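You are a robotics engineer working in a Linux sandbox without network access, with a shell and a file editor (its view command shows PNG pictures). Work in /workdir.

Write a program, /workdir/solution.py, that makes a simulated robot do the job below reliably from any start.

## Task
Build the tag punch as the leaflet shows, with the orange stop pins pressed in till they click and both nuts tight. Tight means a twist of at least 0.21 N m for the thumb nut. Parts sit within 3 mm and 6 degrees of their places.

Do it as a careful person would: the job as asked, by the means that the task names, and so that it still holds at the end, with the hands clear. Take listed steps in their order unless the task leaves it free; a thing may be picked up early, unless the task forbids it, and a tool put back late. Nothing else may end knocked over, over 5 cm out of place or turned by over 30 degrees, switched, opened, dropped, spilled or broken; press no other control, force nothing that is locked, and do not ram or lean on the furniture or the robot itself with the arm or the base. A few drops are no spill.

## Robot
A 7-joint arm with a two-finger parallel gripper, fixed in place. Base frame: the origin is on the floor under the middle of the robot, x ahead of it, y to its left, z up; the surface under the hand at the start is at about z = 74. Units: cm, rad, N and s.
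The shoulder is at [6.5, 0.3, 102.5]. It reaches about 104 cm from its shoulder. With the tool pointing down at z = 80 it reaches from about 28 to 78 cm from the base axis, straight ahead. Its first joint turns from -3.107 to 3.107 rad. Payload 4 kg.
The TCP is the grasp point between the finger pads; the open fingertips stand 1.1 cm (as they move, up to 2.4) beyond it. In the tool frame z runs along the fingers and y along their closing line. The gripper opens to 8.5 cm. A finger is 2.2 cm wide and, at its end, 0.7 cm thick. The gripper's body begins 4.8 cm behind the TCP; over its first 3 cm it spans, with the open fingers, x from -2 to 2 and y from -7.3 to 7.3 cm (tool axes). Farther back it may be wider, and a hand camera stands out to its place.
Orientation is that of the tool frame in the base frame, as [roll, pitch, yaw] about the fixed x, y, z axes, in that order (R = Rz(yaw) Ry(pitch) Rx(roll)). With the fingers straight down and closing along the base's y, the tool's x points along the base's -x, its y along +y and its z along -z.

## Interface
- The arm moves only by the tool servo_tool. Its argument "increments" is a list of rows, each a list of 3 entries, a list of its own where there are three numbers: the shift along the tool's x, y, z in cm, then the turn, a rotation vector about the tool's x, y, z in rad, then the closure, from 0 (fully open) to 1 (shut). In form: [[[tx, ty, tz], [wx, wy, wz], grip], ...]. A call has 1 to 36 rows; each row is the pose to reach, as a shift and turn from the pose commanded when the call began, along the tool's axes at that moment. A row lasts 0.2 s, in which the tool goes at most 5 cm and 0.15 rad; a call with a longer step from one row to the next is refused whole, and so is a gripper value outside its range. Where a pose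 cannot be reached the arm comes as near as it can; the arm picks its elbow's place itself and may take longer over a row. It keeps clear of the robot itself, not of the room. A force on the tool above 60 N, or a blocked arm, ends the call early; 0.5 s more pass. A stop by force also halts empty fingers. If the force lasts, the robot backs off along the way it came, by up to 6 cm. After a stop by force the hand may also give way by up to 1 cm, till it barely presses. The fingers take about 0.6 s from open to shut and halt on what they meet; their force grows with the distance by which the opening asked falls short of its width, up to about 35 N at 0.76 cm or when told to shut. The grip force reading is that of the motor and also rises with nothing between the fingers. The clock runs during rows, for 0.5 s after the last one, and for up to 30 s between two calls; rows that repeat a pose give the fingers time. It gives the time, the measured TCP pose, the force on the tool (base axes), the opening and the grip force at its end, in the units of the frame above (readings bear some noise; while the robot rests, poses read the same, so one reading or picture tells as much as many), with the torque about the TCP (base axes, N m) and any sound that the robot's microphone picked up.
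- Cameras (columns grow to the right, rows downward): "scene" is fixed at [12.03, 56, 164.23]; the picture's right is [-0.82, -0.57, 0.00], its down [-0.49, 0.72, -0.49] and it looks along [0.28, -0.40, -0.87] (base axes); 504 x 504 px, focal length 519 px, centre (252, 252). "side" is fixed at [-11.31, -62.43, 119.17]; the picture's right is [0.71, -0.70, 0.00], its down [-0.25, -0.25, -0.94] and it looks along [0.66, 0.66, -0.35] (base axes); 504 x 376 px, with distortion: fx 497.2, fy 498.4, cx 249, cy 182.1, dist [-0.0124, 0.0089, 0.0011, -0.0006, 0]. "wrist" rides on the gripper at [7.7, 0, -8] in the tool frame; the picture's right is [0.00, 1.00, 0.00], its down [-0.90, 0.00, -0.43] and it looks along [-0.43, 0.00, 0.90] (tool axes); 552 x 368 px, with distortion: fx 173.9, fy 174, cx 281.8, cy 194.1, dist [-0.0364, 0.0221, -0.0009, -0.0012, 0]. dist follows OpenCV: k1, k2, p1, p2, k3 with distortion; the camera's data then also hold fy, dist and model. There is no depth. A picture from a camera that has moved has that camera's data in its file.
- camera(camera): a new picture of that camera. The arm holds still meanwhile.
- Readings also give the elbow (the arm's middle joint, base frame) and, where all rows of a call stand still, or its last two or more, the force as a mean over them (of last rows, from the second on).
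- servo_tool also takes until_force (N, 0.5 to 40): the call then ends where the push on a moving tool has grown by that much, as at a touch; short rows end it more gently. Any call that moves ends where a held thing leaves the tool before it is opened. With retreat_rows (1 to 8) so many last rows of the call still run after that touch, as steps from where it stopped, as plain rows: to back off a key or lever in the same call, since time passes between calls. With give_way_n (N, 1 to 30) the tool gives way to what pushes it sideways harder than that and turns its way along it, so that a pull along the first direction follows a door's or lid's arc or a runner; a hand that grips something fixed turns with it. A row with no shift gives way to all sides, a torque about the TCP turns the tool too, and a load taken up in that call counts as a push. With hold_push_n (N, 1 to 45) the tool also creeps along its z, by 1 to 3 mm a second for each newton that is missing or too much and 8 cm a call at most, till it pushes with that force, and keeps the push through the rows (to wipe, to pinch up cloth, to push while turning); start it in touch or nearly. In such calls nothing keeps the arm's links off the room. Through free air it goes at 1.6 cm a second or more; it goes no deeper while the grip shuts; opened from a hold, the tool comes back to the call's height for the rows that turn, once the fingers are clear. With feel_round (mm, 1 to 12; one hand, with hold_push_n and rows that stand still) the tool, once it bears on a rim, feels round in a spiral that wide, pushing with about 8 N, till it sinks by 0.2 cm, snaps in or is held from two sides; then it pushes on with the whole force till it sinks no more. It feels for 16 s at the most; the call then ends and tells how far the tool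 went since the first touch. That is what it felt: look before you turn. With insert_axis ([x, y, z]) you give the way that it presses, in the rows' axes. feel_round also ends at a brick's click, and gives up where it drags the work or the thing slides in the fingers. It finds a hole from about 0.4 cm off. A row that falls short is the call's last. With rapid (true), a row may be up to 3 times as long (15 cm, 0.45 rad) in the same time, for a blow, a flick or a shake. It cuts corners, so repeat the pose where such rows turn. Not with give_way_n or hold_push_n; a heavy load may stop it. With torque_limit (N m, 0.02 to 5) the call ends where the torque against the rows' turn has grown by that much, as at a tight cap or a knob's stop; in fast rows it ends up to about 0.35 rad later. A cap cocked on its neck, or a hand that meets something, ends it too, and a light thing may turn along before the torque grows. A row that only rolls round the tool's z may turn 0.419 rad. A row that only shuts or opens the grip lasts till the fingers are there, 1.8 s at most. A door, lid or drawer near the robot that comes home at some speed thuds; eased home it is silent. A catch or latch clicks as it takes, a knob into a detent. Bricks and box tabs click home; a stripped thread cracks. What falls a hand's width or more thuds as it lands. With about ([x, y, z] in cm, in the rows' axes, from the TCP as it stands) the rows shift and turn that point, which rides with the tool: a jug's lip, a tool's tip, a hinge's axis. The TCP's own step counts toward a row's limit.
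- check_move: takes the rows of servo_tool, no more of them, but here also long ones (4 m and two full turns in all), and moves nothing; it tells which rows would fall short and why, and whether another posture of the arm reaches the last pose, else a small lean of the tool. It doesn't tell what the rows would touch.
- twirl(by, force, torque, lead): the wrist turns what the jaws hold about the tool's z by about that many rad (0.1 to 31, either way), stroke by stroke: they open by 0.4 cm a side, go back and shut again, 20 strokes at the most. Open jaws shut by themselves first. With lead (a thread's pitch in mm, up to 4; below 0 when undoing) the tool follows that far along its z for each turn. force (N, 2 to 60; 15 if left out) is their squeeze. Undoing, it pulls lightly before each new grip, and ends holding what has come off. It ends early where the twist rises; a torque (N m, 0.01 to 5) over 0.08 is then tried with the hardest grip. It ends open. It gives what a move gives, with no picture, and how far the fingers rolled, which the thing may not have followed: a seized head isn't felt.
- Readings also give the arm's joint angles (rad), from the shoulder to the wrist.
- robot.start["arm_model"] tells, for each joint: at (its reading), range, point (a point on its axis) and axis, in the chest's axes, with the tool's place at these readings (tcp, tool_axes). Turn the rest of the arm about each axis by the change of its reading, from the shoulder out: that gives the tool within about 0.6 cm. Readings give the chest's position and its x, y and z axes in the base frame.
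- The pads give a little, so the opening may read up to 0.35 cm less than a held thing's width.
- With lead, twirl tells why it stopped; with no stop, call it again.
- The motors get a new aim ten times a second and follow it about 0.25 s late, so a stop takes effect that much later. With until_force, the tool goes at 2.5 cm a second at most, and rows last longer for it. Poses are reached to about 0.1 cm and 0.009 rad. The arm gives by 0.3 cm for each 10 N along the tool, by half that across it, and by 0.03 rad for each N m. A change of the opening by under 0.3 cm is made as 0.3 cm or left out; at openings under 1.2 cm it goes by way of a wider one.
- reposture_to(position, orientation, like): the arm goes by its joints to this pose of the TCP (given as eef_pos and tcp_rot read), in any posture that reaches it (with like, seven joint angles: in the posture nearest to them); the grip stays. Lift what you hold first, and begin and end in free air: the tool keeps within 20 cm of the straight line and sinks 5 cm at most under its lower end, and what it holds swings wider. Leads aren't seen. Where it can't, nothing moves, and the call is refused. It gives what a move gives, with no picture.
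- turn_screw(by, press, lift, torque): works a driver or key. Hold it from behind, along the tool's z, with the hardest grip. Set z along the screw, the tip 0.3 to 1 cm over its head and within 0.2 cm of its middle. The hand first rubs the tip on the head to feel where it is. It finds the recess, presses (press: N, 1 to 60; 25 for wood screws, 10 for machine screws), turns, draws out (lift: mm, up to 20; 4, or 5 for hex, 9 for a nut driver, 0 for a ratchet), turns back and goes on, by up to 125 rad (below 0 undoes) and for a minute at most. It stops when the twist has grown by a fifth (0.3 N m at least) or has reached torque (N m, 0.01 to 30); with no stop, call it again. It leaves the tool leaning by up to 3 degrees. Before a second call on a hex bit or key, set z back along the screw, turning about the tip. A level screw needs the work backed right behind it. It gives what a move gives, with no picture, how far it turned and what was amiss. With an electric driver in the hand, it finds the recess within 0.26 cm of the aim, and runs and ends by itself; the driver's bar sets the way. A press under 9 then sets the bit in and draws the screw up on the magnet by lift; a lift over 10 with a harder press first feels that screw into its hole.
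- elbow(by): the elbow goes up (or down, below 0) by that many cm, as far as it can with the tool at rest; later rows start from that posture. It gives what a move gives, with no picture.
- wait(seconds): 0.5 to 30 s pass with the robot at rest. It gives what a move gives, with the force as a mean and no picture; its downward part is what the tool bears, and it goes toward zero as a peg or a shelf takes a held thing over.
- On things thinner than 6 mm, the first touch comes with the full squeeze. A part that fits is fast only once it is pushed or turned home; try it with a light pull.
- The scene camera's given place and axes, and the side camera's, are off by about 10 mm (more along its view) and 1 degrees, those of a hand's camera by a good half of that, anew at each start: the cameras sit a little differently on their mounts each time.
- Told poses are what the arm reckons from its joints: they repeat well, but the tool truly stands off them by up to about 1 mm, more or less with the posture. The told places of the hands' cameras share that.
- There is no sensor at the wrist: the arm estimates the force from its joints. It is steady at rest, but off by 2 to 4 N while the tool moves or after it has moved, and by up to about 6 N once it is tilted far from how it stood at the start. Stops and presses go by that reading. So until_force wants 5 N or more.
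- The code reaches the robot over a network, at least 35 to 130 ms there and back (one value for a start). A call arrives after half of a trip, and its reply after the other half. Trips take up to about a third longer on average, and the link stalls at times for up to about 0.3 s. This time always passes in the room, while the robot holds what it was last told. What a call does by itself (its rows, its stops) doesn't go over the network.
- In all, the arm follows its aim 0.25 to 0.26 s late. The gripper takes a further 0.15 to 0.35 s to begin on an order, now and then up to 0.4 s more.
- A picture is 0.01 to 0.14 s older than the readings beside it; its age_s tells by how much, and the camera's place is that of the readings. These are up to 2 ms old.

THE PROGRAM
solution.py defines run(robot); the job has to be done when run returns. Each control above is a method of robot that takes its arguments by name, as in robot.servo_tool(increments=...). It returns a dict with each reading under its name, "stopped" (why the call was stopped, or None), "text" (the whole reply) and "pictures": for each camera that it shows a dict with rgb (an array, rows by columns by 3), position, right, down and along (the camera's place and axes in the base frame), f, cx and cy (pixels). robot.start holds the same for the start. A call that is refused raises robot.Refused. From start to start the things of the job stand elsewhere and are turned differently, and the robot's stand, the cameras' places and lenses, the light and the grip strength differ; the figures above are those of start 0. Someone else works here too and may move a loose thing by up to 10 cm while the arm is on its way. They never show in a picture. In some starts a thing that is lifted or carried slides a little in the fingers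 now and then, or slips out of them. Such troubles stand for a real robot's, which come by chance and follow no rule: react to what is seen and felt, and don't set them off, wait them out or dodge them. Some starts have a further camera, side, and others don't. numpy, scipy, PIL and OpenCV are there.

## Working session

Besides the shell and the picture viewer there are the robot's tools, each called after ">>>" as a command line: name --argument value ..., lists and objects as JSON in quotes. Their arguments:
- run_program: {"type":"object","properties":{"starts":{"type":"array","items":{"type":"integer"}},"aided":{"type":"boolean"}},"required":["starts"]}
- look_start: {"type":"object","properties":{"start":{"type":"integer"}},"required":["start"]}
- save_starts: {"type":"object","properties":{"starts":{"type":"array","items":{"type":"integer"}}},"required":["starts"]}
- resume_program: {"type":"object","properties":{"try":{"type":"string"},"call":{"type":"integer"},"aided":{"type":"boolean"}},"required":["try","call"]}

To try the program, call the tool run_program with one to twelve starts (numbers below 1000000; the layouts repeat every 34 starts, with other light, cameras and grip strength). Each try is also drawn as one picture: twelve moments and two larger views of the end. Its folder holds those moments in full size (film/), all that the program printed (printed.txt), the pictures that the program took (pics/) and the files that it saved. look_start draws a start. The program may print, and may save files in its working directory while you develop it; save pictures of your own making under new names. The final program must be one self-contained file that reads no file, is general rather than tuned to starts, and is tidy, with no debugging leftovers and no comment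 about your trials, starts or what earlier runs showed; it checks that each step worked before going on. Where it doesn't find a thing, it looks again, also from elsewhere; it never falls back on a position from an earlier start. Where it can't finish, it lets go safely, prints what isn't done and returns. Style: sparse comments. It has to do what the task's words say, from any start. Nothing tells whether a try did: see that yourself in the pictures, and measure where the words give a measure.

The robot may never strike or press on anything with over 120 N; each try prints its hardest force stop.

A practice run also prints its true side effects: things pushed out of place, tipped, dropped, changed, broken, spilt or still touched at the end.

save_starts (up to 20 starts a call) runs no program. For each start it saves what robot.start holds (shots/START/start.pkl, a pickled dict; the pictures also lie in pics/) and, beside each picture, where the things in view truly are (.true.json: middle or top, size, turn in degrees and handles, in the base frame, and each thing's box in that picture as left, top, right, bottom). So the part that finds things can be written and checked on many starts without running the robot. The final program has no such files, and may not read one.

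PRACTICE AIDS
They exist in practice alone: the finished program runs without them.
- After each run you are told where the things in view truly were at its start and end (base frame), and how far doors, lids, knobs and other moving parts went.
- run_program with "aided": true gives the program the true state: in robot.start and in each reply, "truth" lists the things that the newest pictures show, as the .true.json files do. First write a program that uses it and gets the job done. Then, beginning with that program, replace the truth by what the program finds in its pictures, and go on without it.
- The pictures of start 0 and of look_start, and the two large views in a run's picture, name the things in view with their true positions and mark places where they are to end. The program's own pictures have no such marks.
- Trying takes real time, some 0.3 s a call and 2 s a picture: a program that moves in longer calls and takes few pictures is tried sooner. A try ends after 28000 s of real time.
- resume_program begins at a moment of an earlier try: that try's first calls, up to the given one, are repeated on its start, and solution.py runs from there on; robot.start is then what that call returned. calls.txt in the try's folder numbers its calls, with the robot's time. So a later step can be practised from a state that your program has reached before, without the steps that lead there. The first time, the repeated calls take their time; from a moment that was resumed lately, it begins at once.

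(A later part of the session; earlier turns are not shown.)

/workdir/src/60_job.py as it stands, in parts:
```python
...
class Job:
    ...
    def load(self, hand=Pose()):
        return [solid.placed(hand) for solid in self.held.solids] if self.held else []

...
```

>>> run_program --starts '[98,99,100,101,102,103,104,105,106,107]'

```text
start 98: the program ran to its end; ended at 1179 s after 590 calls; force stops 0; side effects: none; picture: runs/038_start98/film.png
truly, at the start (base frame, cm): punch base middle [39.8, 48.6, 80.1], turned -53.0 degrees; die plate middle [12.7, 69.7, 75.6], turned 43.0 degrees; stripper plate middle [54.6, 20.2, 75.6], turned 54.0 degrees; punch plate middle [7.4, 75.4, 75.6], turned 43.0 degrees; head plate middle [74.7, 22.3, 74.6], turned 76.0 degrees; die button middle [50.2, 51.5, 74.9], turned -1.0 degrees; hole punch middle [64.1, 30.2, 76.4], turned 40.0 degrees; die button middle [38.0, 25.0, 74.9], turned -173.0 degrees; hole punch middle [38.6, 34.2, 76.4], turned -85.0 degrees; die button middle [24.9, 46.4, 74.9], turned 80.0 degrees; hole punch middle [53.0, 48.2, 76.4], turned -123.0 degrees; spacer collar middle [31.7, 42.5, 74.4], turned -63.0 degrees; rubber spring middle [22.4, 68.2, 75.2], turned 112.0 degrees; washer middle [30.3, 71.9, 75.3], turned -51.0 degrees; spacer collar middle [32.4, 32.7, 74.4], turned -64.0 degrees; rubber spring middle [42.9, 64.8, 75.2], turned -68.0 degrees
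truly, at the end (base frame, cm): punch base middle [39.8, 48.6, 80.1], turned -53.0 degrees; die plate middle [39.4, 48.2, 76.6], turned 128.0 degrees; stripper plate middle [39.4, 48.2, 78.2], turned 127.0 degrees; punch plate middle [39.3, 48.2, 81.4], turned 127.0 degrees; head plate middle [39.3, 48.2, 83.3], turned 127.0 degrees; die button middle [36.8, 51.6, 76.1], turned -130.0 degrees; hole punch middle [41.9, 44.9, 80.4], turned 92.0 degrees; die button middle [41.9, 44.9, 76.1], turned -104.0 degrees; hole punch middle [39.3, 48.3, 80.3], turned -89.0 degrees; die button middle [39.3, 48.2, 76.1], turned 77.0 degrees; hole punch middle [36.8, 51.5, 80.3], turned -86.0 degrees; spacer collar middle [34.6, 54.4, 77.4], turned -86.0 degrees; rubber spring middle [44.1, 42.0, 79.8], turned 75.0 degrees; washer middle [44.1, 42.0, 84.1], turned -70.0 degrees; spacer collar middle [44.1, 42.0, 77.4], turned -64.0 degrees; rubber spring middle [34.6, 54.4, 79.8], turned -91.0 degrees
The tag punch is built.

start 99: the program ran to its end; ended at 1200 s after 601 calls; force stops 0; side effects: none; picture: runs/038_start99/film.png
truly, at the start (base frame, cm): punch base middle [34.0, 36.8, 80.1], turned 129.0 degrees; die plate middle [5.4, 60.8, 75.6], turned 48.0 degrees; stripper plate middle [49.0, 20.9, 75.6], turned 44.0 degrees; punch plate middle [-0.3, 66.1, 75.6], turned 48.0 degrees; head plate middle [58.5, 7.1, 74.6], turned 88.0 degrees; die button middle [18.3, 50.3, 74.9], turned 122.0 degrees; hole punch middle [49.0, 38.5, 76.4], turned 28.0 degrees; die button middle [36.1, 15.1, 74.9], turned -164.0 degrees; hole punch middle [41.4, 49.6, 76.4], turned -20.0 degrees; die button middle [16.6, 29.6, 74.9], turned 84.0 degrees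; hole punch middle [23.1, 51.6, 76.4], turned -165.0 degrees; spacer collar middle [15.9, 73.4, 74.4], turned -158.0 degrees; rubber spring middle [11.9, 42.9, 75.2], turned 73.0 degrees; washer middle [20.3, 63.5, 75.3], turned -49.0 degrees; spacer collar middle [16.7, 56.6, 74.4], turned -167.0 degrees; rubber spring middle [16.1, 35.9, 75.2], turned 16.0 degrees
truly, at the end (base frame, cm): punch base middle [34.1, 36.8, 80.1], turned 129.0 degrees; die plate middle [34.6, 37.2, 76.6], turned 129.0 degrees; stripper plate middle [34.5, 37.2, 78.2], turned 129.0 degrees; punch plate middle [34.5, 37.2, 81.4], turned 129.0 degrees; head plate middle [34.6, 37.2, 83.3], turned 129.0 degrees; die button middle [34.5, 37.2, 76.1], turned 128.0 degrees; hole punch middle [34.6, 37.3, 80.4], turned 24.0 degrees; die button middle [31.9, 40.4, 76.1], turned 131.0 degrees; hole punch middle [37.2, 34.1, 80.4], turned 5.0 degrees; die button middle [37.2, 34.0, 76.1], turned 125.0 degrees; hole punch middle [31.9, 40.5, 80.4], turned -156.0 degrees; spacer collar middle [29.6, 43.2, 77.4], turned 172.0 degrees; rubber spring middle [29.6, 43.2, 79.8], turned 36.0 degrees; spacer collar middle [39.5, 31.2, 77.4], turned 156.0 degrees; rubber spring middle [39.5, 31.2, 79.8], turned -20.0 degrees; washer middle [39.5, 31.2, 84.1], turned -57.0 degrees
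The tag punch is built.

start 100: the program ran to its end; ended at 1283 s after 648 calls; force stops 0; side effects: none; picture: runs/038_start100/film.png
truly, at the start (base frame, cm): punch base middle [24.8, 49.6, 80.1], turned -45.0 degrees; die plate middle [-2.1, 64.4, 75.6], turned 46.0 degrees; stripper plate middle [50.5, 32.8, 75.6], turned 57.0 degrees; punch plate middle [-7.8, 69.8, 75.6], turned 46.0 degrees; head plate middle [62.2, 25.8, 75.3], turned -76.0 degrees; die button middle [9.7, 47.3, 74.9], turned 48.0 degrees; hole punch middle [19.2, 62.7, 76.4], turned 179.0 degrees; die button middle [33.5, 57.9, 74.9], turned 51.0 degrees; hole punch middle [23.0, 35.9, 76.4], turned -146.0 degrees; die button middle [6.9, 59.0, 74.9], turned -151.0 degrees; hole punch middle [32.4, 23.3, 76.4], turned 136.0 degrees; spacer collar middle [18.3, 40.2, 74.4], turned -52.0 degrees; rubber spring middle [0.8, 49.4, 75.2], turned 2.0 degrees; washer middle [9.6, 73.9, 75.3], turned -30.0 degrees; spacer collar middle [28.8, 35.0, 74.4], turned -39.0 degrees; rubber spring middle [33.7, 38.8, 75.2], turned 111.0 degrees
truly, at the end (base frame, cm): punch base middle [24.8, 49.6, 80.1], turned -45.0 degrees; die plate middle [24.3, 49.1, 76.6], turned 135.0 degrees; stripper plate middle [24.4, 49.2, 78.2], turned 135.0 degrees; punch plate middle [24.3, 49.2, 81.4], turned 135.0 degrees; head plate middle [24.4, 49.1, 83.3], turned -45.0 degrees; die button middle [24.4, 49.1, 76.1], turned 33.0 degrees; hole punch middle [24.4, 49.2, 80.4], turned 148.0 degrees; die button middle [21.4, 52.1, 76.1], turned -60.0 degrees; hole punch middle [21.4, 52.1, 80.4], turned -117.0 degrees; die button middle [27.3, 46.2, 76.1], turned -118.0 degrees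; hole punch middle [27.3, 46.2, 80.3], turned -179.0 degrees; spacer collar middle [18.8, 54.7, 77.4], turned -89.0 degrees; rubber spring middle [29.9, 43.6, 79.8], turned -43.0 degrees; washer middle [29.9, 43.6, 84.1], turned -63.0 degrees; spacer collar middle [29.9, 43.6, 77.4], turned -122.0 degrees; rubber spring middle [18.9, 54.7, 79.8], turned 51.0 degrees
Setback: the die button is not where it was seen.
The tag punch is built.

start 101: the program ran to its end; ended at 2987 s after 1628 calls; force stops 0; side effects: punch spring on the floor; picture: runs/038_start101/film.png
truly, at the start (base frame, cm): punch base middle [35.4, 53.1, 80.1], turned -45.0 degrees; die plate middle [13.7, 68.9, 75.6], turned 36.0 degrees; stripper plate middle [58.5, 36.3, 75.6], turned 40.0 degrees; punch plate middle [9.2, 75.2, 75.6], turned 36.0 degrees; head plate middle [69.1, 25.8, 75.3], turned 66.0 degrees; die button middle [12.5, 47.0, 74.9], turned 2.0 degrees; hole punch middle [38.4, 26.3, 76.4], turned -101.0 degrees; die button middle [17.1, 49.9, 74.9], turned -120.0 degrees; hole punch middle [41.4, 21.9, 76.4], turned -2.0 degrees; die button middle [27.7, 38.0, 74.9], turned 152.0 degrees; hole punch middle [47.7, 58.9, 76.4], turned -155.0 degrees; spacer collar middle [1.1, 60.5, 74.4], turned -165.0 degrees; rubber spring middle [18.3, 43.7, 75.2], turned 83.0 degrees; washer middle [29.9, 74.2, 75.3], turned -66.0 degrees; spacer collar middle [30.4, 42.8, 74.4], turned 81.0 degrees; rubber spring middle [22.9, 51.3, 75.2], turned 49.0 degrees
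truly, at the end (base frame, cm): punch base middle [35.4, 53.1, 80.1], turned -45.0 degrees; die plate middle [35.0, 52.7, 76.6], turned 135.0 degrees; stripper plate middle [35.0, 52.7, 78.2], turned 135.0 degrees; punch plate middle [9.2, 75.2, 75.6], turned 36.0 degrees; head plate middle [69.1, 25.8, 75.3], turned 66.0 degrees; die button middle [37.9, 49.7, 76.1], turned 42.0 degrees; hole punch middle [38.4, 26.3, 76.4], turned -101.0 degrees; die button middle [35.0, 52.7, 76.1], turned -119.0 degrees; hole punch middle [41.4, 21.9, 76.4], turned -2.0 degrees; die button middle [32.0, 55.6, 76.1], turned 64.0 degrees; hole punch middle [47.7, 58.9, 76.4], turned -155.0 degrees; spacer collar middle [40.5, 47.2, 77.4], turned 150.0 degrees; rubber spring middle [-43.0, 90.8, 1.4], turned 64.0 degrees; washer middle [29.9, 74.2, 75.3], turned -66.0 degrees; spacer collar middle [29.4, 58.2, 77.4], turned 58.0 degrees; rubber spring middle [29.4, 58.2, 79.8], turned 19.0 degrees
Setback: the rubber spring slipped out of the fingers.
Setback: a rubber spring is nowhere to be seen.
Setback: a rubber spring is nowhere to be seen.
Setback: a rubber spring is nowhere to be seen.
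Setback: a rubber spring is nowhere to be seen.
Setback: a rubber spring is nowhere to be seen.
Setback: a rubber spring is nowhere to be seen.
Setback: a rubber spring is nowhere to be seen.
Setback: a rubber spring is nowhere to be seen.
Setback: a rubber spring is nowhere to be seen.
Setback: a rubber spring is nowhere to be seen.
Setback: a rubber spring is nowhere to be seen.
Setback: a rubber spring is nowhere to be seen.
Setback: a rubber spring is nowhere to be seen.
Setback: a rubber spring is nowhere to be seen.
Not done: rubber spring, punch plate, hole punch, hole punch, hole punch, head plate, washer, washer, thumb nut, thumb nut, tightening the nuts

start 102: the program ran to its end; ended at 1237 s after 601 calls; force stops 0; side effects: none; picture: runs/038_start102/film.png
truly, at the start (base frame, cm): punch base middle [47.1, 12.1, 80.1], turned -106.0 degrees; die plate middle [39.1, 40.4, 75.6], turned 3.0 degrees; stripper plate middle [39.2, -19.3, 75.6], turned 14.0 degrees; punch plate middle [38.7, 48.2, 75.6], turned 3.0 degrees; head plate middle [49.6, -29.8, 75.6], turned -31.0 degrees; die button middle [43.4, 25.9, 74.9], turned -74.0 degrees; hole punch middle [29.9, -1.4, 76.4], turned -9.0 degrees; die button middle [36.8, 5.5, 74.9], turned -19.0 degrees; hole punch middle [36.9, -8.1, 76.4], turned -45.0 degrees; die button middle [35.9, 11.7, 74.9], turned 170.0 degrees; hole punch middle [52.7, -1.5, 76.4], turned 91.0 degrees; spacer collar middle [42.3, 30.1, 74.4], turned -177.0 degrees; rubber spring middle [58.5, 5.4, 75.2], turned -40.0 degrees; washer middle [57.6, 40.2, 75.3], turned -91.0 degrees; spacer collar middle [50.4, 31.3, 74.4], turned 1.0 degrees; rubber spring middle [58.5, 12.4, 75.2], turned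 -116.0 degrees
truly, at the end (base frame, cm): punch base middle [47.1, 12.1, 80.1], turned -106.0 degrees; die plate middle [46.5, 12.3, 76.6], turned 74.0 degrees; stripper plate middle [46.5, 12.3, 78.2], turned 74.0 degrees; punch plate middle [46.5, 12.3, 81.4], turned 74.0 degrees; head plate middle [46.5, 12.3, 83.3], turned 73.0 degrees; die button middle [45.3, 8.3, 76.1], turned -29.0 degrees; hole punch middle [46.5, 12.3, 80.4], turned -26.0 degrees; die button middle [46.5, 12.2, 76.1], turned -39.0 degrees; hole punch middle [45.3, 8.3, 80.4], turned -4.0 degrees; die button middle [47.6, 16.3, 76.1], turned 62.0 degrees; hole punch middle [47.7, 16.3, 80.4], turned 120.0 degrees; spacer collar middle [48.7, 19.7, 77.4], turned 117.0 degrees; rubber spring middle [44.3, 4.8, 79.8], turned -57.0 degrees; spacer collar middle [44.3, 4.8, 77.4], turned -44.0 degrees; rubber spring middle [48.7, 19.8, 79.8], turned -149.0 degrees; washer middle [48.6, 19.8, 84.1], turned -108.0 degrees
The tag punch is built.

start 103: the program ran to its end; ended at 1142 s after 584 calls; force stops 0; side effects: none; picture: runs/038_start103/film.png
truly, at the start (base frame, cm): punch base middle [35.4, 39.0, 80.1], turned -45.0 degrees; die plate middle [8.9, 55.1, 75.6], turned 44.0 degrees; stripper plate middle [54.9, 13.5, 75.6], turned 69.0 degrees; punch plate middle [3.5, 60.8, 75.6], turned 44.0 degrees; head plate middle [65.3, 8.7, 75.7], turned -94.0 degrees; die button middle [34.6, 11.9, 74.9], turned 154.0 degrees; hole punch middle [30.3, 28.4, 76.4], turned -148.0 degrees; die button middle [38.3, 24.5, 74.9], turned 82.0 degrees; hole punch middle [16.5, 33.8, 76.4], turned -113.0 degrees; die button middle [45.0, 46.9, 74.9], turned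 -75.0 degrees; hole punch middle [63.2, 33.6, 76.4], turned 31.0 degrees; spacer collar middle [35.1, 21.5, 74.4], turned 107.0 degrees; rubber spring middle [39.4, 47.5, 75.2], turned 32.0 degrees; washer middle [30.6, 58.3, 75.3], turned -58.0 degrees; spacer collar middle [28.2, 22.6, 74.4], turned 117.0 degrees; rubber spring middle [24.9, 66.2, 75.2], turned 149.0 degrees
truly, at the end (base frame, cm): punch base middle [35.4, 39.0, 80.1], turned -45.0 degrees; die plate middle [34.9, 38.6, 76.6], turned 135.0 degrees; stripper plate middle [35.0, 38.6, 78.2], turned 135.0 degrees; punch plate middle [35.0, 38.6, 81.4], turned 135.0 degrees; head plate middle [34.9, 38.5, 83.3], turned -45.0 degrees; die button middle [37.9, 35.6, 76.1], turned -98.0 degrees; hole punch middle [32.0, 41.6, 80.4], turned -103.0 degrees; die button middle [35.0, 38.6, 76.1], turned 40.0 degrees; hole punch middle [35.0, 38.7, 80.4], turned -144.0 degrees; die button middle [32.0, 41.5, 76.1], turned -151.0 degrees; hole punch middle [37.9, 35.6, 80.4], turned 92.0 degrees; spacer collar middle [29.5, 44.1, 77.4], turned 118.0 degrees; rubber spring middle [29.5, 44.1, 79.8], turned 17.0 degrees; washer middle [40.5, 33.0, 84.1], turned -44.0 degrees; spacer collar middle [40.5, 33.0, 77.4], turned 123.0 degrees; rubber spring middle [40.5, 33.0, 79.8], turned 104.0 degrees
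The tag punch is built.

start 104: the program ran to its end; ended at 1327 s after 651 calls; force stops 0; side effects: none; picture: runs/038_start104/film.png
truly, at the start (base frame, cm): punch base middle [26.0, 36.5, 80.1], turned -44.0 degrees; die plate middle [17.4, 50.6, 75.6], turned 47.0 degrees; stripper plate middle [54.1, 15.2, 75.6], turned 45.0 degrees; punch plate middle [11.8, 56.0, 75.6], turned 47.0 degrees; head plate middle [51.6, 4.6, 75.5], turned -133.0 degrees; die button middle [50.5, 34.6, 74.9], turned 153.0 degrees; hole punch middle [64.5, 23.5, 76.4], turned 173.0 degrees; die button middle [23.6, 26.2, 74.9], turned -140.0 degrees; hole punch middle [33.9, 13.5, 76.4], turned -86.0 degrees; die button middle [41.6, 5.1, 74.9], turned -92.0 degrees; hole punch middle [36.3, 47.9, 76.4], turned 123.0 degrees; spacer collar middle [27.7, 72.4, 74.4], turned -170.0 degrees; rubber spring middle [12.5, 36.6, 75.2], turned 125.0 degrees; washer middle [28.7, 58.2, 75.3], turned -46.0 degrees; spacer collar middle [39.0, 21.5, 74.4], turned -129.0 degrees; rubber spring middle [17.5, 30.7, 75.2], turned 159.0 degrees
truly, at the end (base frame, cm): punch base middle [26.0, 36.5, 80.1], turned -44.0 degrees; die plate middle [25.5, 36.1, 76.6], turned 136.0 degrees; stripper plate middle [25.6, 36.1, 78.2], turned 136.0 degrees; punch plate middle [25.6, 36.1, 81.4], turned 136.0 degrees; head plate middle [25.6, 36.1, 83.3], turned -44.0 degrees; die button middle [25.6, 36.1, 76.1], turned -144.0 degrees; hole punch middle [28.5, 33.2, 80.4], turned -111.0 degrees; die button middle [22.6, 39.0, 76.1], turned 132.0 degrees; hole punch middle [25.6, 36.1, 80.3], turned -77.0 degrees; die button middle [28.6, 33.2, 76.1], turned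 17.0 degrees; hole punch middle [22.6, 39.1, 80.3], turned 150.0 degrees; spacer collar middle [31.2, 30.7, 77.4], turned 155.0 degrees; rubber spring middle [31.1, 30.7, 79.8], turned 94.0 degrees; washer middle [31.1, 30.6, 84.1], turned -46.0 degrees; spacer collar middle [20.0, 41.5, 77.4], turned -63.0 degrees; rubber spring middle [20.0, 41.6, 79.8], turned 146.0 degrees
Setback: the hole punch slipped out of the fingers.
The tag punch is built.

start 105: the program ran to its end; ended at 2941 s after 1602 calls; force stops 0; side effects: none; picture: runs/038_start105/film.png
truly, at the start (base frame, cm): punch base middle [44.9, 43.2, 80.1], turned 123.0 degrees; die plate middle [24.2, 58.3, 75.6], turned 56.0 degrees; stripper plate middle [59.3, 21.4, 75.6], turned 39.0 degrees; punch plate middle [17.8, 62.6, 75.6], turned 56.0 degrees; head plate middle [64.0, 8.6, 75.4], turned 15.0 degrees; die button middle [24.6, 38.0, 74.9], turned -133.0 degrees; hole punch middle [34.6, 37.2, 76.4], turned -57.0 degrees; die button middle [20.7, 41.9, 74.9], turned -149.0 degrees; hole punch middle [40.9, 32.8, 76.4], turned 119.0 degrees; die button middle [51.5, 56.0, 74.9], turned -163.0 degrees; hole punch middle [42.5, 23.4, 76.4], turned -116.0 degrees; spacer collar middle [47.4, 59.8, 74.4], turned 76.0 degrees; rubber spring middle [27.3, 49.3, 75.2], turned -141.0 degrees; washer middle [33.1, 71.5, 75.3], turned -45.0 degrees; spacer collar middle [32.3, 34.3, 74.4], turned 39.0 degrees; rubber spring middle [31.7, 80.1, 75.2], turned 127.0 degrees
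truly, at the end (base frame, cm): punch base middle [44.9, 43.2, 80.1], turned 123.0 degrees; die plate middle [24.2, 58.3, 75.6], turned 56.0 degrees; stripper plate middle [59.3, 21.4, 75.6], turned 39.0 degrees; punch plate middle [17.8, 62.6, 75.6], turned 56.0 degrees; head plate middle [64.0, 8.6, 75.4], turned 15.0 degrees; die button middle [15.3, -9.1, 5.4], turned 25.0 degrees; hole punch middle [34.6, 37.2, 76.4], turned -57.0 degrees; die button middle [45.4, 43.6, 76.1], turned -175.0 degrees; hole punch middle [40.9, 32.8, 76.4], turned 119.0 degrees; die button middle [47.7, 40.1, 76.1], turned 121.0 degrees; hole punch middle [42.5, 23.4, 76.4], turned -116.0 degrees; spacer collar middle [47.4, 59.8, 74.4], turned 76.0 degrees; rubber spring middle [27.3, 49.3, 75.2], turned -141.0 degrees; washer middle [33.1, 71.5, 75.3], turned -45.0 degrees; spacer collar middle [32.3, 34.3, 74.4], turned 39.0 degrees; rubber spring middle [31.7, 80.1, 75.2], turned 127.0 degrees
Setback: the die button slipped out of the fingers.
Setback: a die button is nowhere to be seen.
Setback: the fingers did not get the die button.
Setback: a die button is nowhere to be seen.
Setback: a die button is nowhere to be seen.
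Setback: a die button is nowhere to be seen.
Setback: a die button is nowhere to be seen.
Setback: a die button is nowhere to be seen.
Setback: a die button is nowhere to be seen.
Setback: a die button is nowhere to be seen.
Setback: a die button is nowhere to be seen.
Setback: a die button is nowhere to be seen.
Setback: a die button is nowhere to be seen.
Setback: a die button is nowhere to be seen.
Setback: a die button is nowhere to be seen.
Setback: a die button is nowhere to be seen.
Not done: die button, stop pin, stop pin, die plate, spacer collar, spacer collar, stripper plate, rubber spring, rubber spring, punch plate, hole punch, hole punch, hole punch, head plate, washer, washer, thumb nut, thumb nut, tightening the nuts

start 106: the program ran to its end; ended at 1554 s after 744 calls; force stops 0; side effects: none; picture: runs/038_start106/film.png
truly, at the start (base frame, cm): punch base middle [42.4, 43.0, 80.1], turned 76.0 degrees; die plate middle [18.6, 57.1, 75.6], turned 50.0 degrees; stripper plate middle [60.1, 11.9, 75.6], turned 51.0 degrees; punch plate middle [12.6, 62.1, 75.6], turned 50.0 degrees; head plate middle [66.9, 0.1, 75.2], turned 74.0 degrees; die button middle [25.8, 39.7, 74.9], turned 134.0 degrees; hole punch middle [80.7, 25.4, 76.4], turned 77.0 degrees; die button middle [46.9, 26.4, 74.9], turned -43.0 degrees; hole punch middle [27.5, 33.8, 76.4], turned 124.0 degrees; die button middle [31.0, 30.5, 74.9], turned 36.0 degrees; hole punch middle [63.7, 28.7, 76.4], turned 149.0 degrees; spacer collar middle [28.1, 25.5, 74.4], turned 159.0 degrees; rubber spring middle [37.2, 73.5, 75.2], turned -75.0 degrees; washer middle [35.1, 63.9, 75.3], turned -68.0 degrees; spacer collar middle [21.6, 34.4, 74.4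], turned 83.0 degrees; rubber spring middle [27.8, 67.7, 75.2], turned 34.0 degrees
truly, at the end (base frame, cm): punch base middle [42.4, 43.0, 80.1], turned 76.0 degrees; die plate middle [42.9, 42.9, 76.6], turned 75.0 degrees; stripper plate middle [43.0, 42.9, 78.2], turned 76.0 degrees; punch plate middle [43.0, 42.9, 81.4], turned 76.0 degrees; head plate middle [43.0, 42.9, 83.3], turned 75.0 degrees; die button middle [41.9, 38.9, 76.1], turned 80.0 degrees; hole punch middle [44.0, 46.8, 80.4], turned 91.0 degrees; die button middle [44.0, 46.9, 76.1], turned -166.0 degrees; hole punch middle [42.0, 38.8, 80.4], turned 91.0 degrees; die button middle [42.9, 42.9, 76.1], turned -41.0 degrees; hole punch middle [43.0, 42.8, 80.4], turned 105.0 degrees; spacer collar middle [44.9, 50.4, 77.4], turned 119.0 degrees; rubber spring middle [44.9, 50.4, 79.8], turned -150.0 degrees; washer middle [45.0, 50.4, 84.1], turned -113.0 degrees; spacer collar middle [41.0, 35.3, 77.4], turned 28.0 degrees; rubber spring middle [41.0, 35.3, 79.8], turned -89.0 degrees
Setback: the die button slipped out of the fingers.
Setback: the stop pin slipped out of the fingers.
The tag punch is built.

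start 107: the program ran to its end; ended at 1474 s after 764 calls; force stops 0; side effects: none; picture: runs/038_start107/film.png
truly, at the start (base frame, cm): punch base middle [20.3, 46.2, 80.1], turned -40.0 degrees; die plate middle [5.2, 61.5, 75.6], turned 33.0 degrees; stripper plate middle [50.0, 20.1, 75.6], turned 49.0 degrees; punch plate middle [1.0, 68.1, 75.6], turned 33.0 degrees; head plate middle [52.9, 7.3, 75.7], turned -109.0 degrees; die button middle [28.3, 24.1, 74.9], turned 86.0 degrees; hole punch middle [58.8, 36.9, 76.4], turned 85.0 degrees; die button middle [33.0, 48.6, 74.9], turned -144.0 degrees; hole punch middle [63.1, 33.1, 76.4], turned 23.0 degrees; die button middle [9.0, 54.5, 74.9], turned 108.0 degrees; hole punch middle [42.7, 54.2, 76.4], turned 147.0 degrees; spacer collar middle [4.1, 39.7, 74.4], turned -155.0 degrees; rubber spring middle [1.8, 45.0, 75.2], turned -108.0 degrees; washer middle [26.9, 75.1, 75.3], turned -56.0 degrees; spacer collar middle [32.4, 60.2, 74.4], turned 149.0 degrees; rubber spring middle [8.2, 44.3, 75.2], turned 137.0 degrees
truly, at the end (base frame, cm): punch base middle [20.3, 46.2, 80.1], turned -40.0 degrees; die plate middle [5.2, 61.5, 75.6], turned 33.0 degrees; stripper plate middle [50.0, 20.1, 75.6], turned 49.0 degrees; punch plate middle [1.0, 68.1, 75.6], turned 33.0 degrees; head plate middle [52.9, 7.3, 75.7], turned -109.0 degrees; die button middle [28.3, 24.1, 74.9], turned 86.0 degrees; hole punch middle [58.8, 36.9, 76.4], turned 85.0 degrees; die button middle [17.6, 47.6, 77.1], turned -148.0 degrees; hole punch middle [63.1, 33.1, 76.4], turned 23.0 degrees; die button middle [36.2, 35.4, 74.9], turned 72.0 degrees; hole punch middle [42.7, 54.2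, 76.4], turned 147.0 degrees; spacer collar middle [4.1, 39.7, 74.4], turned -155.0 degrees; rubber spring middle [1.8, 45.0, 75.2], turned -108.0 degrees; washer middle [26.9, 75.1, 75.3], turned -56.0 degrees; spacer collar middle [32.4, 60.2, 74.4], turned 149.0 degrees; rubber spring middle [8.2, 44.3, 75.2], turned 137.0 degrees
Setback: the base is not where it was seen.
Setback: the base is not where it was seen.
Setback: the base is not where it was seen.
Setback: the base is not where it was seen.
Setback: the base is not where it was seen.
Setback: the base is not where it was seen.
Setback: the base is not where it was seen.
Setback: the base is not where it was seen.
Setback: the base is not where it was seen.
Setback: the base is not where it was seen.
Setback: the base is not where it was seen.
Setback: the base is not where it was seen.
Setback: the base is not where it was seen.
Setback: the base is not where it was seen.
Setback: the base is not where it was seen.
Not done: die button, die button, die button, stop pin, stop pin, die plate, spacer collar, spacer collar, stripper plate, rubber spring, rubber spring, punch plate, hole punch, hole punch, hole punch, head plate, washer, washer, thumb nut, thumb nut, tightening the nuts
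```

```bash
cd /workdir; cut -c1-500 runs/038_start107/log.txt | head -40
```

```text
recover t0 #0 unwind [-0.351, 0.391, -1.07, 1.471, 0.342, 1.478, 2.426]
base [0.47, 0.87, 0.25, 0.22, 0.31, 0.0, 0.18, 0.23, 0.25, 0.36] [20.321 45.603 73.993] -0.716
leaflet 0.70 [49.4 52.2 74.2] -0.76
base[0.56 [-0.07 -0.07] 0.002] mount [ 0.294 -0.457  0.447] [-0.014 -0.009  0.01 ]
leaflet 0.74 [49.3 52.3 74. ] -0.76
   pin block 0.60/0.58 0.20/0.24;   washer stand 0.68/0.47 0.30/0.41;   die plate 0.82/0.83 0.24/0.41;   stripper plate 0.67/0.70;   punch plate 0.73/0.79 0.32/0.33;   head plate 0.76/0.85 0.35/0.37;   die button 0.69/0.86 0.70/0.83 0.66/0.73 0.37/0.46;   stop pin 0.56/0.88 0.54/0.87 0.39/0.30;   spacer collar 0.70/0.90 0.65/0.89 0.43/0.64;   rubber spring 0.78/0.89 0.74/0.89 0.35/0.53;   hole punch 0.70/0.74 0.70/0.73 0.63/0.84 0.31/0.56;   washer 0.67/0.78 0.65/0.79 0.36/0.38;   thumb nut 0.96

die button t59 #33 at [33.2 48.3 74. ] lean 0.0/0.0 along 0.0 gap 0.70 twist -0.0 [0.88 [0.44 0.22 0.  ]] [0.57 [-0.    0.01 -0.  ]] [0.32 [ 0.15  0.24 -0.  ]] open 1.6 held [0.28 0.   0.01]
  spin 2.62 twist 0.6 hold[0.18 [-0.08  0.04  0.  ] [ 0.001 -0.002  0.   ] | 0.20 [0.05 0.02 0.16] -0.06] base[0.16 [-0.04  0.04] -0.000] 
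  SETBACK #45 the base is not where it was seen []

recover t98 #45 
  set down at [39.4 45.6 74. ] tilt 0.0 twist 0.0 hold[0.18 [-0. -0. -0.] [-0.001 -0.002 -0.   ] | 0.21 [ 0.01 -0.   -0.01] -0.01] down -0.03 F[-1. -4.  6.]
base [0.71, 0.71] [20.228 45.604 73.958] -0.714
leaflet 0.65 [49.3 52.2 74. ] -0.76
base[0.47 [0.02 0.02] -0.001] mount [ 0.294 -0.457  0.447] [-0.014 -0.009  0.01 ]
leaflet 0.65 [49.3 52.2 74. ] -0.76
   pin block 0.66/0.72 0.09/0.26;   washer stand 0.59/0.46 0.29/0.51;   die plate 0.53/0.80 0.38/0.54;   stripper plate 0.80/0.70;   punch plate 0.48/0.74 0.19/0.41;   head plate 0.81/0.88 0.35/0.34;   die button 0.73/0.81 0.67/0.66 0.60/0.71 0.37/0.51;   stop pin 0.71/0.85 0.62/0.90 0.34/0.30;   spacer collar 0.81/0.83 0.54/0.81 0.49/0.44;   rubber spring 0.69/0.92 0.70/0.89 0.36/0.52;   hole punch 0.71/0.81 0.68/0.84 0.59/0.77 0.33/0.59;   washer 0.60/0.81 0.56/0.72 0.30/0.48;   thumb nut 0.81

die button t172 #91 unwind [0.742, 0.714, -0.826, 1.552, 0.565, 1.127, 1.471]
at [ 9.4 54.3 74. ] lean 0.0/0.0 along 0.0 gap 0.70 twist 0.1 [0.84 [ 0.15  0.44 -0.  ]] [0.65 [ 0.07  0.07 -0.  ]] [0.62 [ 0.01  0.07 -0.  ]] open 1.6 held [ 0.05  0.   -0.  ]
  spin 0.26 twist -1.8 hold[0.25 [-0.02  0.08  0.  ] [0.001 0.003 0.   ] | 0.23 [ 0.06  0.04 -0.07] -0.06] base[0.10 [-0.04 -0.06] 0.000] 
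  SETBACK #105 the base is not where it was seen []

recover t223 #105 
  set down at [36.3 36.  74. ] tilt 0.0 twist 0.0 hold[0.20 [ 0.13 -0.01 -0.  ] [0.005 0.001 0.   ] | 0.43 [ 0.03 -0.45 -0.21] -0.04] down -0.01 F[-0. -2.  6.]
base [0.68, 0.68] [20.34  45.443 73.954] -0.715
leaflet 0.62 [49.2 52.2 74.4] -0.76
base[0.40 [-0.01  0.02] -0.001] 
  SETBACK #150 the base is not where it was seen []

recover t294 #150 unwind [0.815, 0.567, -0.808, 1.138, 0.4, 1.587, 2.231]
base [0.75, 0.75] [20.268 45.553 73.99 ] -0.715
leaflet 0.66 [49.3 52.2 74. ] -0.76
base[0.47 [ 0.09 -0.01] 0.000] mount [ 0.294 -0.457  0.447] [-0.014 -0.009  0.01 ]
leaflet 0.66 [49.4 52.2 74. ] -0.76
   pin block 0.76/0.59 0.22/0.23;   washer stand 0.68/0.47 0.39/0.28;   die plate 0.62/0.79 0.38/0.46;   stripper plate 0.74/0.70 0.19/0.23;   punch plate 0.66/0.75 0.25/0.28;   head plate 0.78/0.86 0.36/0.30;   die button 0.66/0.79 0.60/0.77 0.59/0.79 0.45/0.47;   stop pin 0.58/0.81 0.49/0.81 0.32/0.30;   spacer collar 0.69/0.91 0.55/0.81 0.44/0.64;   rubber spring 0.66/0.88 0.60/0.88 0.37/0.51;   hole punch 0.60/0.85 0.60/0.80 0.54/0.78 0.31/0.55;   washer 0.61/0.74 0.56/0.73 0.33/0.50;   thum

die button t348 #182 at [39.4 45.  74. ] lean 0.0/0.0 along 0.0 gap 0.70 twist 0.1 [0.85 [0.47 0.28 0.  ]] [0.60 [ 0.1   0.13 -0.  ]] [0.54 [ 0.01  0.01 -0.  ]] open 1.56 held [ 0.01  0.   -0.01]
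```

```bash
cd /workdir; cut -c1-420 runs/038_start105/log.txt | head -60; echo; grep -n -B6 -A12 "slipped" runs/038_start101/log.txt | cut -c1-420
```

```text
recover t0 #0 base [0.89, 0.48, 0.19, 0.2, 0.47, 0.46, 0.23, 0.25, 0.21, 0.2] [45.322 43.598 74.001] 2.15
leaflet 0.99 [57.9 59.5 74.5] -0.95
base[0.90 [ 0.01 -0.07] 0.000] mount [-0.102  0.273 -0.273] [-0.003 -0.002  0.006]
leaflet 0.99 [58.  59.5 74.6] -0.96
   pin block 0.93/0.69 0.17/0.24;   washer stand 0.82/0.50 0.29/0.53;   die plate 1.00/0.88 0.49/0.48;   stripper plate 0.98/0.76;   punch plate 0.89/0.69 0.32/0.28;   head plate 0.94/0.74 0.47/0.34;   die button 0.83/0.83 0.80/0.85 0.79/0.75 0.39/0.44;   stop pin 0.87/0.88 0.88/0.83 0.39/0.27;   spacer collar 0.95/0.96 0.94/0.93 0.46/0.59;   rubber spring 0.96/0.92 0.96/0.80 0.39/0.49;   hole punch 0.98/0.89 0.98/0.

die button t46 #30 unwind [1.25, 0.89, 0.855, 1.159, -0.642, 1.351, -1.82]
at [51.4 56.1 74. ] lean 0.1/0.1 along 0.2 gap 0.70 twist -0.1 [0.87 [ 0.01 -0.06  0.  ]] [0.72 [0.   0.01 0.  ]] [0.62 [0. 0. 0.]] open 1.6 held [-0.01  0.   -0.02]
  spin 3.67 twist -1.2 hold[0.62 [ 0.01  0.01 -0.  ] [0.006 0.002 0.   ] | 0.66 [-0.02  0.01 -0.06] -0.00] base[0.90 [-0.02  0.01] -0.000] base[0.84 [0.03 0.  ] -0.001] (0.1 0.5 -3.6 F2)->1.65 F[ 0. -1.  0.] seen[0.88 1.00 [ 0.01 -0.01  0.03]] 
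die button t99 #54 at [24.5 38.  74. ] lean 0.0/0.0 along 0.0 gap 0.70 twist -0.1 [0.87 [-0.02  0.04  0.  ]] [0.87 [ 0.01 -0.    0.  ]] [0.84 [ 0. -0.  0.]] open 1.56 held [-0.02  0.   -0.02]
  spin 5.24 twist 0.3 {#65 stopped in row 5: the held thing left the tool; the commanded pose is now the measured one} {#66 mean force: [0.1, -0.23, 0.72] heard: thud, thud, thud, thud} 
  SETBACK #66 the die button slipped out of the fingers ['mean force: [0.1, -0.23, 0.72]', 'heard: thud, thud, thud, thud']

recover t117 #66 base [0.91, 0.9] [45.368 43.654 74.009] 2.149
leaflet 0.98 [58.  59.5 74.6] -0.95
base[0.91 [-0.02 -0.  ] -0.000] mount [-0.102  0.273 -0.273] [-0.003 -0.002  0.006]
seen[0.56 0.00 [-0.02 -0.01 -0.59]] seen[0.67 0.00 [-0.03 -0.   -0.74]] leaflet 0.98 [58.  59.5 74.6] -0.95
   pin block 0.94/0.70 0.37/0.24;   washer stand 0.77/0.53 0.28/0.53;   die plate 1.00/0.89 0.58/0.53;   stripper plate 0.98/0.74;   punch plate 0.87/0.69 0.15/0.34;   head plate 0.91/0.73 0.42/0.33;   die button 0.80/0.89 0.40/0.56 0.42/0.34;   stop pin 0.83/0.83 0.81/0.88 0.40/0.26;   spacer collar 0.91/0.91 0.85/0.92 0.43/0.57;   rubber spring 0.97/0.77 0.92/0.84 0.33/0.50;   hole punch 0.98/0.86 0.96/0.83 0.94/0.

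die button t165 #97 leads 0.89[20.2 43.1 74.9] 0.81[21.7 54.8 75.9] 0.81[24.2 58.3 75.9] 0.80[26.5 61.8 75.9] 0.53[17.5 53.8 75.9] 0.54[41.  50.3 81.4]

  search at [20.2 43.1 74.9] #98
   made out 0.89 [20.1 43.  75.4] -> 0.86 [20.17 43.07 74.9 ] [-0. -0.  1.] True
   made out 0.32 [20.1 35.1 79.4] -> 0.09 [20.15 34.97 78.92] [0.65 0.05 0.76] False
   made out 0.30 [19.1 35.1 76.9] -> 0.14 [19.02 35.39 77.41] [-0.73 -0.67  0.12] False
   made out 0.49 [20.  43.  77.4] -> 0.36 [19.84 43.01 76.43] [0.82 0.17 0.55] True
   made out 0.32 [20.1 35.1 79.4] -> 0.09 [20.15 34.97 78.92] [0.65 0.05 0.76] False
   made out 0.30 [20.7 42.4 75.4] -> 0.26 [20.6  42.82 74.99] [-0.28 -0.18  0.94] False

  search at [24.5 38.1 89. ] #106
   made out 0.42 [32.4 34.4 74.9] -> 0.28 [31.92 34.63 74.89] [-0.  0.  1.] True
   made out 0.39 [20.5 42.7 77.4] -> 0.29 [20.44 42.99 77.34] [ 0.9  -0.43  0.09] False
   made out 0.27 [19.6 43.6 74.9] -> 0.34 [20.17 43.07 74.9 ] [-0. -0.  1.] False

  search at [21.7 54.8 75.9] #114
   made out 0.70 [26.3 61.5 76.4] -> 0.71 [26.38 61.79 75.4 ] [-0.99 -0.04  0.13] False
   made out 0.69 [24.1 58.2 75.9] -> 0.42 [24.27 58.3  75.31] [-0.2   0.03  0.98] False
   made out 0.66 [21.8 54.8 75.9] -> 0.39 [21.74 54.96 75.41] [ 0.23 -0.15  0.96] False

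  search at [24.2 58.3 75.9] #122
   made out 0.77 [21.8 54.8 75.9] -> 0.43 [21.45 55.06 75.43] [ 0.63 -0.31  0.71] False
   made out 0.73 [26.4 61.7 75.9] -> 0.35 [26.5  61.41 75.7 ] [-0.05 -0.91  0.4 ] False
   made out 0.65 [24.2 58.3 75.9] -> 0.37 [24.14 58.48 75.42] [ 0.11 -0.27  0.96] False

  search at [26.5 61.8 75.9] #130
   made out 0.76 [24.2 58.3 75.9] -> 0.59 [24.12 58.57 75.6 ] [-0.15  0.94  0.3 ] False
   made out 0.68 [26.4 61.8 75.9] -> 0.41 [26.24 61.77 75.66] [-0.93 -0.05  0.37] False
   made out 0.64 [21.8 54.7 75.9] -> 0.61 [22.03 55.19 75.64] [0.42 0.91 0.06] False

  search at [17.5 53.8 75.9] #138
   made out 0.83 [21.8 54.8 75.9] -> 0.75 [21.72 54.84 75.39] [-0.99  0.05  0.12] False
   made out 0.81 [24.  58.3 75.9] -> 0.68 [24.12 58.13 75.6 ] [-0.15 -0.95  0.29] False
   made out 0.49 [ 9.5 45.8 76.4] -> 0.14 [ 9.31 44.82 74.79] [-0.71 -0.7   0.  ] True

  search at [41.  50.3 81.4] #146
   made out 0.55 [40.9 50.3 79.9] -> 0.40 [40.9  50.49 78.72] [-0. -0.  1.] True
   made out 0.25 [36.  50.1 75.9] -> 0.17 [36.13 49.77 74.79] [-0.76 -0.65 -0.  ] True
   made out 0.23 [42.  54.2 75.9] -> 0.23 [42.01 54.55 75.95] [-0.55  0.8   0.22] True


25-stripper plate t349 #232 at [58.4 36.2 75.3] lean 0.0/0.0 along 0.0 gap 0.70 twist 0.1 [0.85 [ 0.03 -0.01 -0.01]] [0.70 [-0.01 -0.   -0.02]] along[0.99 0.99 -0.0] [0.82 [-0.02  0.02 -0.05]] open 3.99 held [-0.01  0.    0.12]
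26-  spin 3.14 twist 1.3 along[0.84 0.84 -0.1] hold[0.84 [-0.03  0.06 -0.  ] [ 0.02  -0.006 -0.001] | 0.84 [-0.06  0.06 -0.06] -0.00] base[0.88 [0.08 0.03] 0.002] (0.2 0.5 -3.1 F-4)->10.13 F[ 0. -2. -5.] (0.2 0.1 -3.1 F-4)->3.90 F[-0. -2. -3.] seen[1.00 1.00 [-0.01 -0.01  0.  ]] 
27-rubber spring t384 #256 at [22.9 51.2 74. ] lean 0.0/0.0 along 0.0 gap 0.70 twist 0.1 [0.84 [-0.06  0.09  0.  ]] [0.84 [-0.01 -0.02  0.  ]] [0.81 [ 0.01 -0.01  0.01]] open 2.61 held [-0.01  0.    0.02]
28-  spin 1.57 twist -0.4 hold[0.70 [-0.02  0.03 -0.  ] [-0.004  0.026 -0.   ] | 0.72 [-0.07  0.03 -0.04] 0.04] base[0.88 [-0.02 -0.03] -0.003] (0.1 0.1 -3.1 F-1)->10.17 F[-1. -2.  1.] (-0.5 -0.1 -2.9 F-0)->4.76 F[-1. -2. -1.] seen[0.63 0.97 [-0.02  0.02  0.02]] 
29-rubber spring t419 #280 at [18.4 43.6 74. ] lean 0.0/0.0 along 0.0 gap 0.70 twist 0.0 [0.76 [-0.03  0.    0.  ]] [0.81 [0.   0.01 0.  ]] [0.84 [-0.02  0.01  0.  ]] open 2.55 held [-0.04  0.    0.02]
30-  spin 1.57 twist -0.2 {#291 heard: thud, thud stopped in row 11: the held thing left the tool; the commanded pose is now the measured one} {#292 mean force: [-0.27, -2.15, -1.71] heard: thud, thud} 
31:  SETBACK #292 the rubber spring slipped out of the fingers ['mean force: [-0.27, -2.15, -1.71]', 'heard: thud, thud']
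32-
33-recover t440 #292 base [0.85, 0.85] [35.008 52.591 74.014] -0.785
34-leaflet 0.86 [49.7 61.3 74.6] -0.78
35-base[0.84 [-0.02 -0.01] -0.001] mount [ 0.328 -0.267  0.533] [0.001 0.005 0.002]
36-seen[0.22 0.00 [-0.01 -0.01 -0.46]] leaflet 0.94 [49.7 61.3 74.6] -0.78
37-   pin block 0.94/0.72 0.16/0.24;   washer stand 0.79/0.30 0.34/0.50;   punch plate 0.85/0.71 0.16/0.29;   head plate 0.98/0.78 0.47/0.32;   rubber spring 0.37/0.51 0.30/0.42;   hole punch 0.95/0.83 0.94/0.83 0.91/0.67 0.32/0.54;   washer 0.78/0.90 0.78/0.89 0.37/0.47;   thumb nut 0.94/0.87 0.97/0.58 0.29/0.27;clutter 1896
38-
39-rubber spring t494 #323 leads 0.45[29.6 58.5 77.7] 0.55[67.8  6.7 75.7] 0.18[48.6 59.5 80.2] 0.18[47.6 62.  76.7] 0.18[45.1 64.  77.7] 0.18[51.1 58.2 77.2]
40-
41-  search at [30.3 43.2 90.5] #324
42-   made out 0.38 [38.2 51.1 84.7] -> 0.00 [38.23 51.11 84.72] [ 0.81 -0.59  0.07] False
43-   made out 0.30 [33.1 51.1 86.7] -> 0.12 [33.25 51.27 86.53] [ 0.86 -0.3   0.42] False
```

```bash
cd /workdir; cat t55.py sn.py; python3 t55.py 038_start107 35 37 39 42 45 105 2>&1 | tail -3; python3 -c "
import pickle
print(sorted(pickle.load(open('runs/038_start107/states.pkl','rb')))[:40])"
```

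```text
from t39 import *
run=sys.argv[1]
f,st=load_run(run); ns=[int(x) for x in sys.argv[2:]] or sorted(st)[:6]
ims=[np.asarray(f.reply(n-1)['pictures']['wrist']['rgb'])[...,::-1].copy() for n in ns]
show(ims,3,labels=[str(n) for n in ns])
import sys,pickle,mont
s=pickle.load(open(f'/workdir/runs/{sys.argv[1]}/snaps.pkl','rb'))
a,b=(int(sys.argv[2]),int(sys.argv[3])) if len(sys.argv)>3 else (0,999)
sc=float(sys.argv[4]) if len(sys.argv)>4 else 1
mont.mont(s[a:b],'/workdir/v/o.png',int(10/sc),sc)
    ims=[np.asarray(f.reply(n-1)['pictures']['wrist']['rgb'])[...,::-1].copy() for n in ns]
                    ~~~~~~~~~~~~~~~~~~~~~~~~^^^^^^^^^
KeyError: 'wrist'
[6, 8, 10, 12, 14, 16, 18, 20, 22, 24, 27, 29, 31, 33, 36, 38, 41, 45, 49, 64, 66, 68, 70, 72, 74, 76, 78, 80, 82, 85, 87, 89, 91, 96, 98, 101, 105, 109, 124, 126]
```

```bash
cd /workdir; python3 t55.py 038_start107 10 27 31 36 38 41 45 105 96 2>&1 | tail -3
```

```text
(no output)
```

View /workdir/v/o.png

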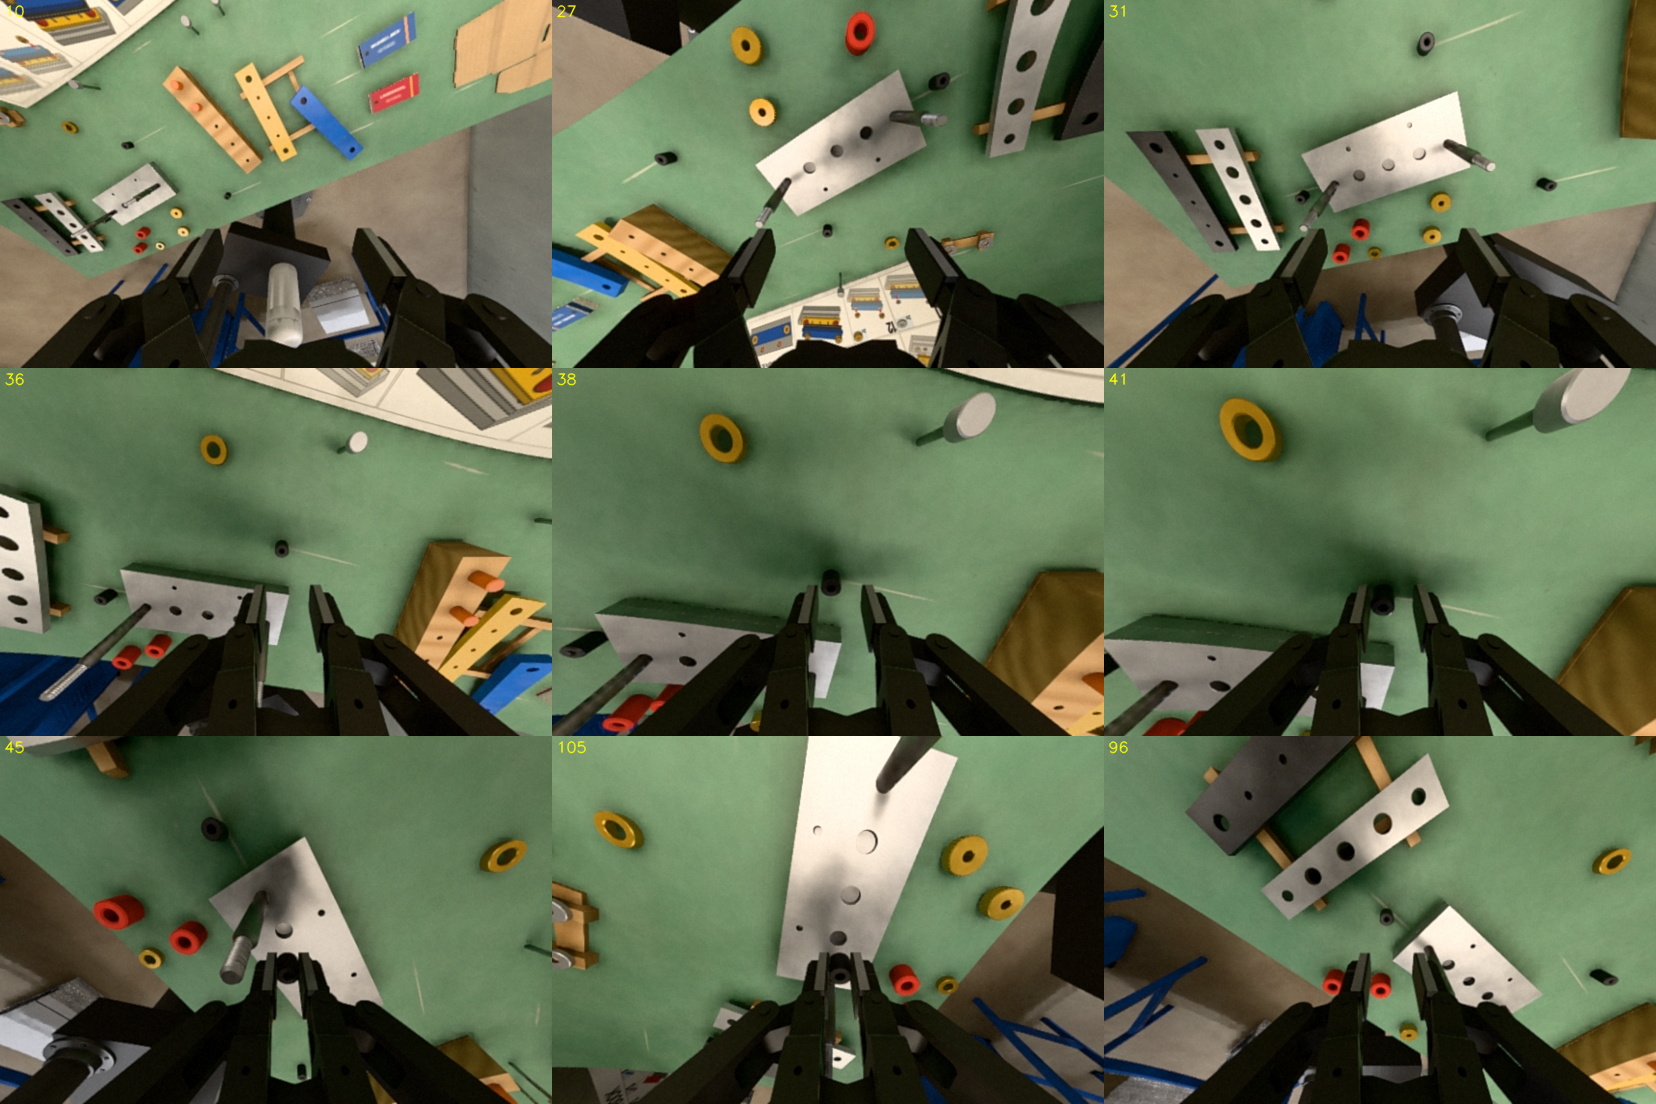

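```bash
cd /workdir; cat t39.py; cat t65.py | head -30
```

```text
# first surveys of all recorded layouts: outline + stock vs truth
from t23 import *
import xt,os,json
from multiprocessing import Pool
from t7 import true_things
def first_views(run):
    f,st=load_run(run); ns=sorted(st)[:14]
    cam=fake_camera(f.start); cam.hands=[Pose(*st[ns[-1]]['to_hand'])]
    V=[moment(run,n,cam)[0] for n in ns]
    close=[v for v in V[10:] if v.hand.p[2]<100]
    return f,cam,V[:10],close
def runs():
    R={}
    for d in sorted(glob.glob('runs/02[1-9]_start*')+glob.glob('runs/03[0-9]_start*')):
        b=os.path.basename(d)
        if os.path.exists(d+'/states.pkl') or os.path.exists(f'v/st_{b}.pkl'): R.setdefault(int(b.split('start')[1])%34,b)
    return R
def one(run):
    xt.note=lambda *a,**k:None
    f,cam,V,close=first_views(run)
    plan=Plan(V,(35,10),85,.5); g,_=plan.layer('green',0)
    im=cv2.cvtColor((g*255).astype(np.uint8),cv2.COLOR_GRAY2BGR)
    o=plan.table(); cv2.polylines(im,[np.round((o-plan.cells[0,0,:2])/.5).astype(np.int32)],True,(0,0,255),2)
    xt._cache.clear()
    return cv2.resize(im[::-1].copy(),None,fx=.55,fy=.55,interpolation=cv2.INTER_AREA)
if __name__=='__main__':
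    R=runs(); print(sorted(R))
    with Pool(2) as p: ims=p.map(one,[R[k] for k in sorted(R)],1)
    show(ims,7,labels=[str(k) for k in sorted(R)])
# colour classes of given pictures
from xt import *
import sys
run=sys.argv[1]; ims=[]; L=[]
PAL=dict(green=(0,160,0),yellow=(0,255,255),wood=(60,120,170),orange=(0,120,255),red=(0,0,255),blue=(255,0,0),grey=(200,200,200),black=(90,0,90))
for n in sys.argv[2:]:
    v,b,_=moment(run,int(n)); im=np.clip(v.image[...,::-1],0,255).astype(np.uint8)
    c=np.zeros(im.shape)
    for k,col in PAL.items(): c+=v.colours[k][...,None]/255*np.array(col)
    ims+=[im,np.clip(c,0,255).astype(np.uint8)]; L+=[n,n]
    light=v.light; red, green, blue = light.transpose(2, 0, 1)
    mat = (green > 1.35 * red) & (green > 1.2 * blue) & (green > 0.04)
    print(n,mat.mean(),np.median(light[mat],0))
show(ims,2,labels=L)
```

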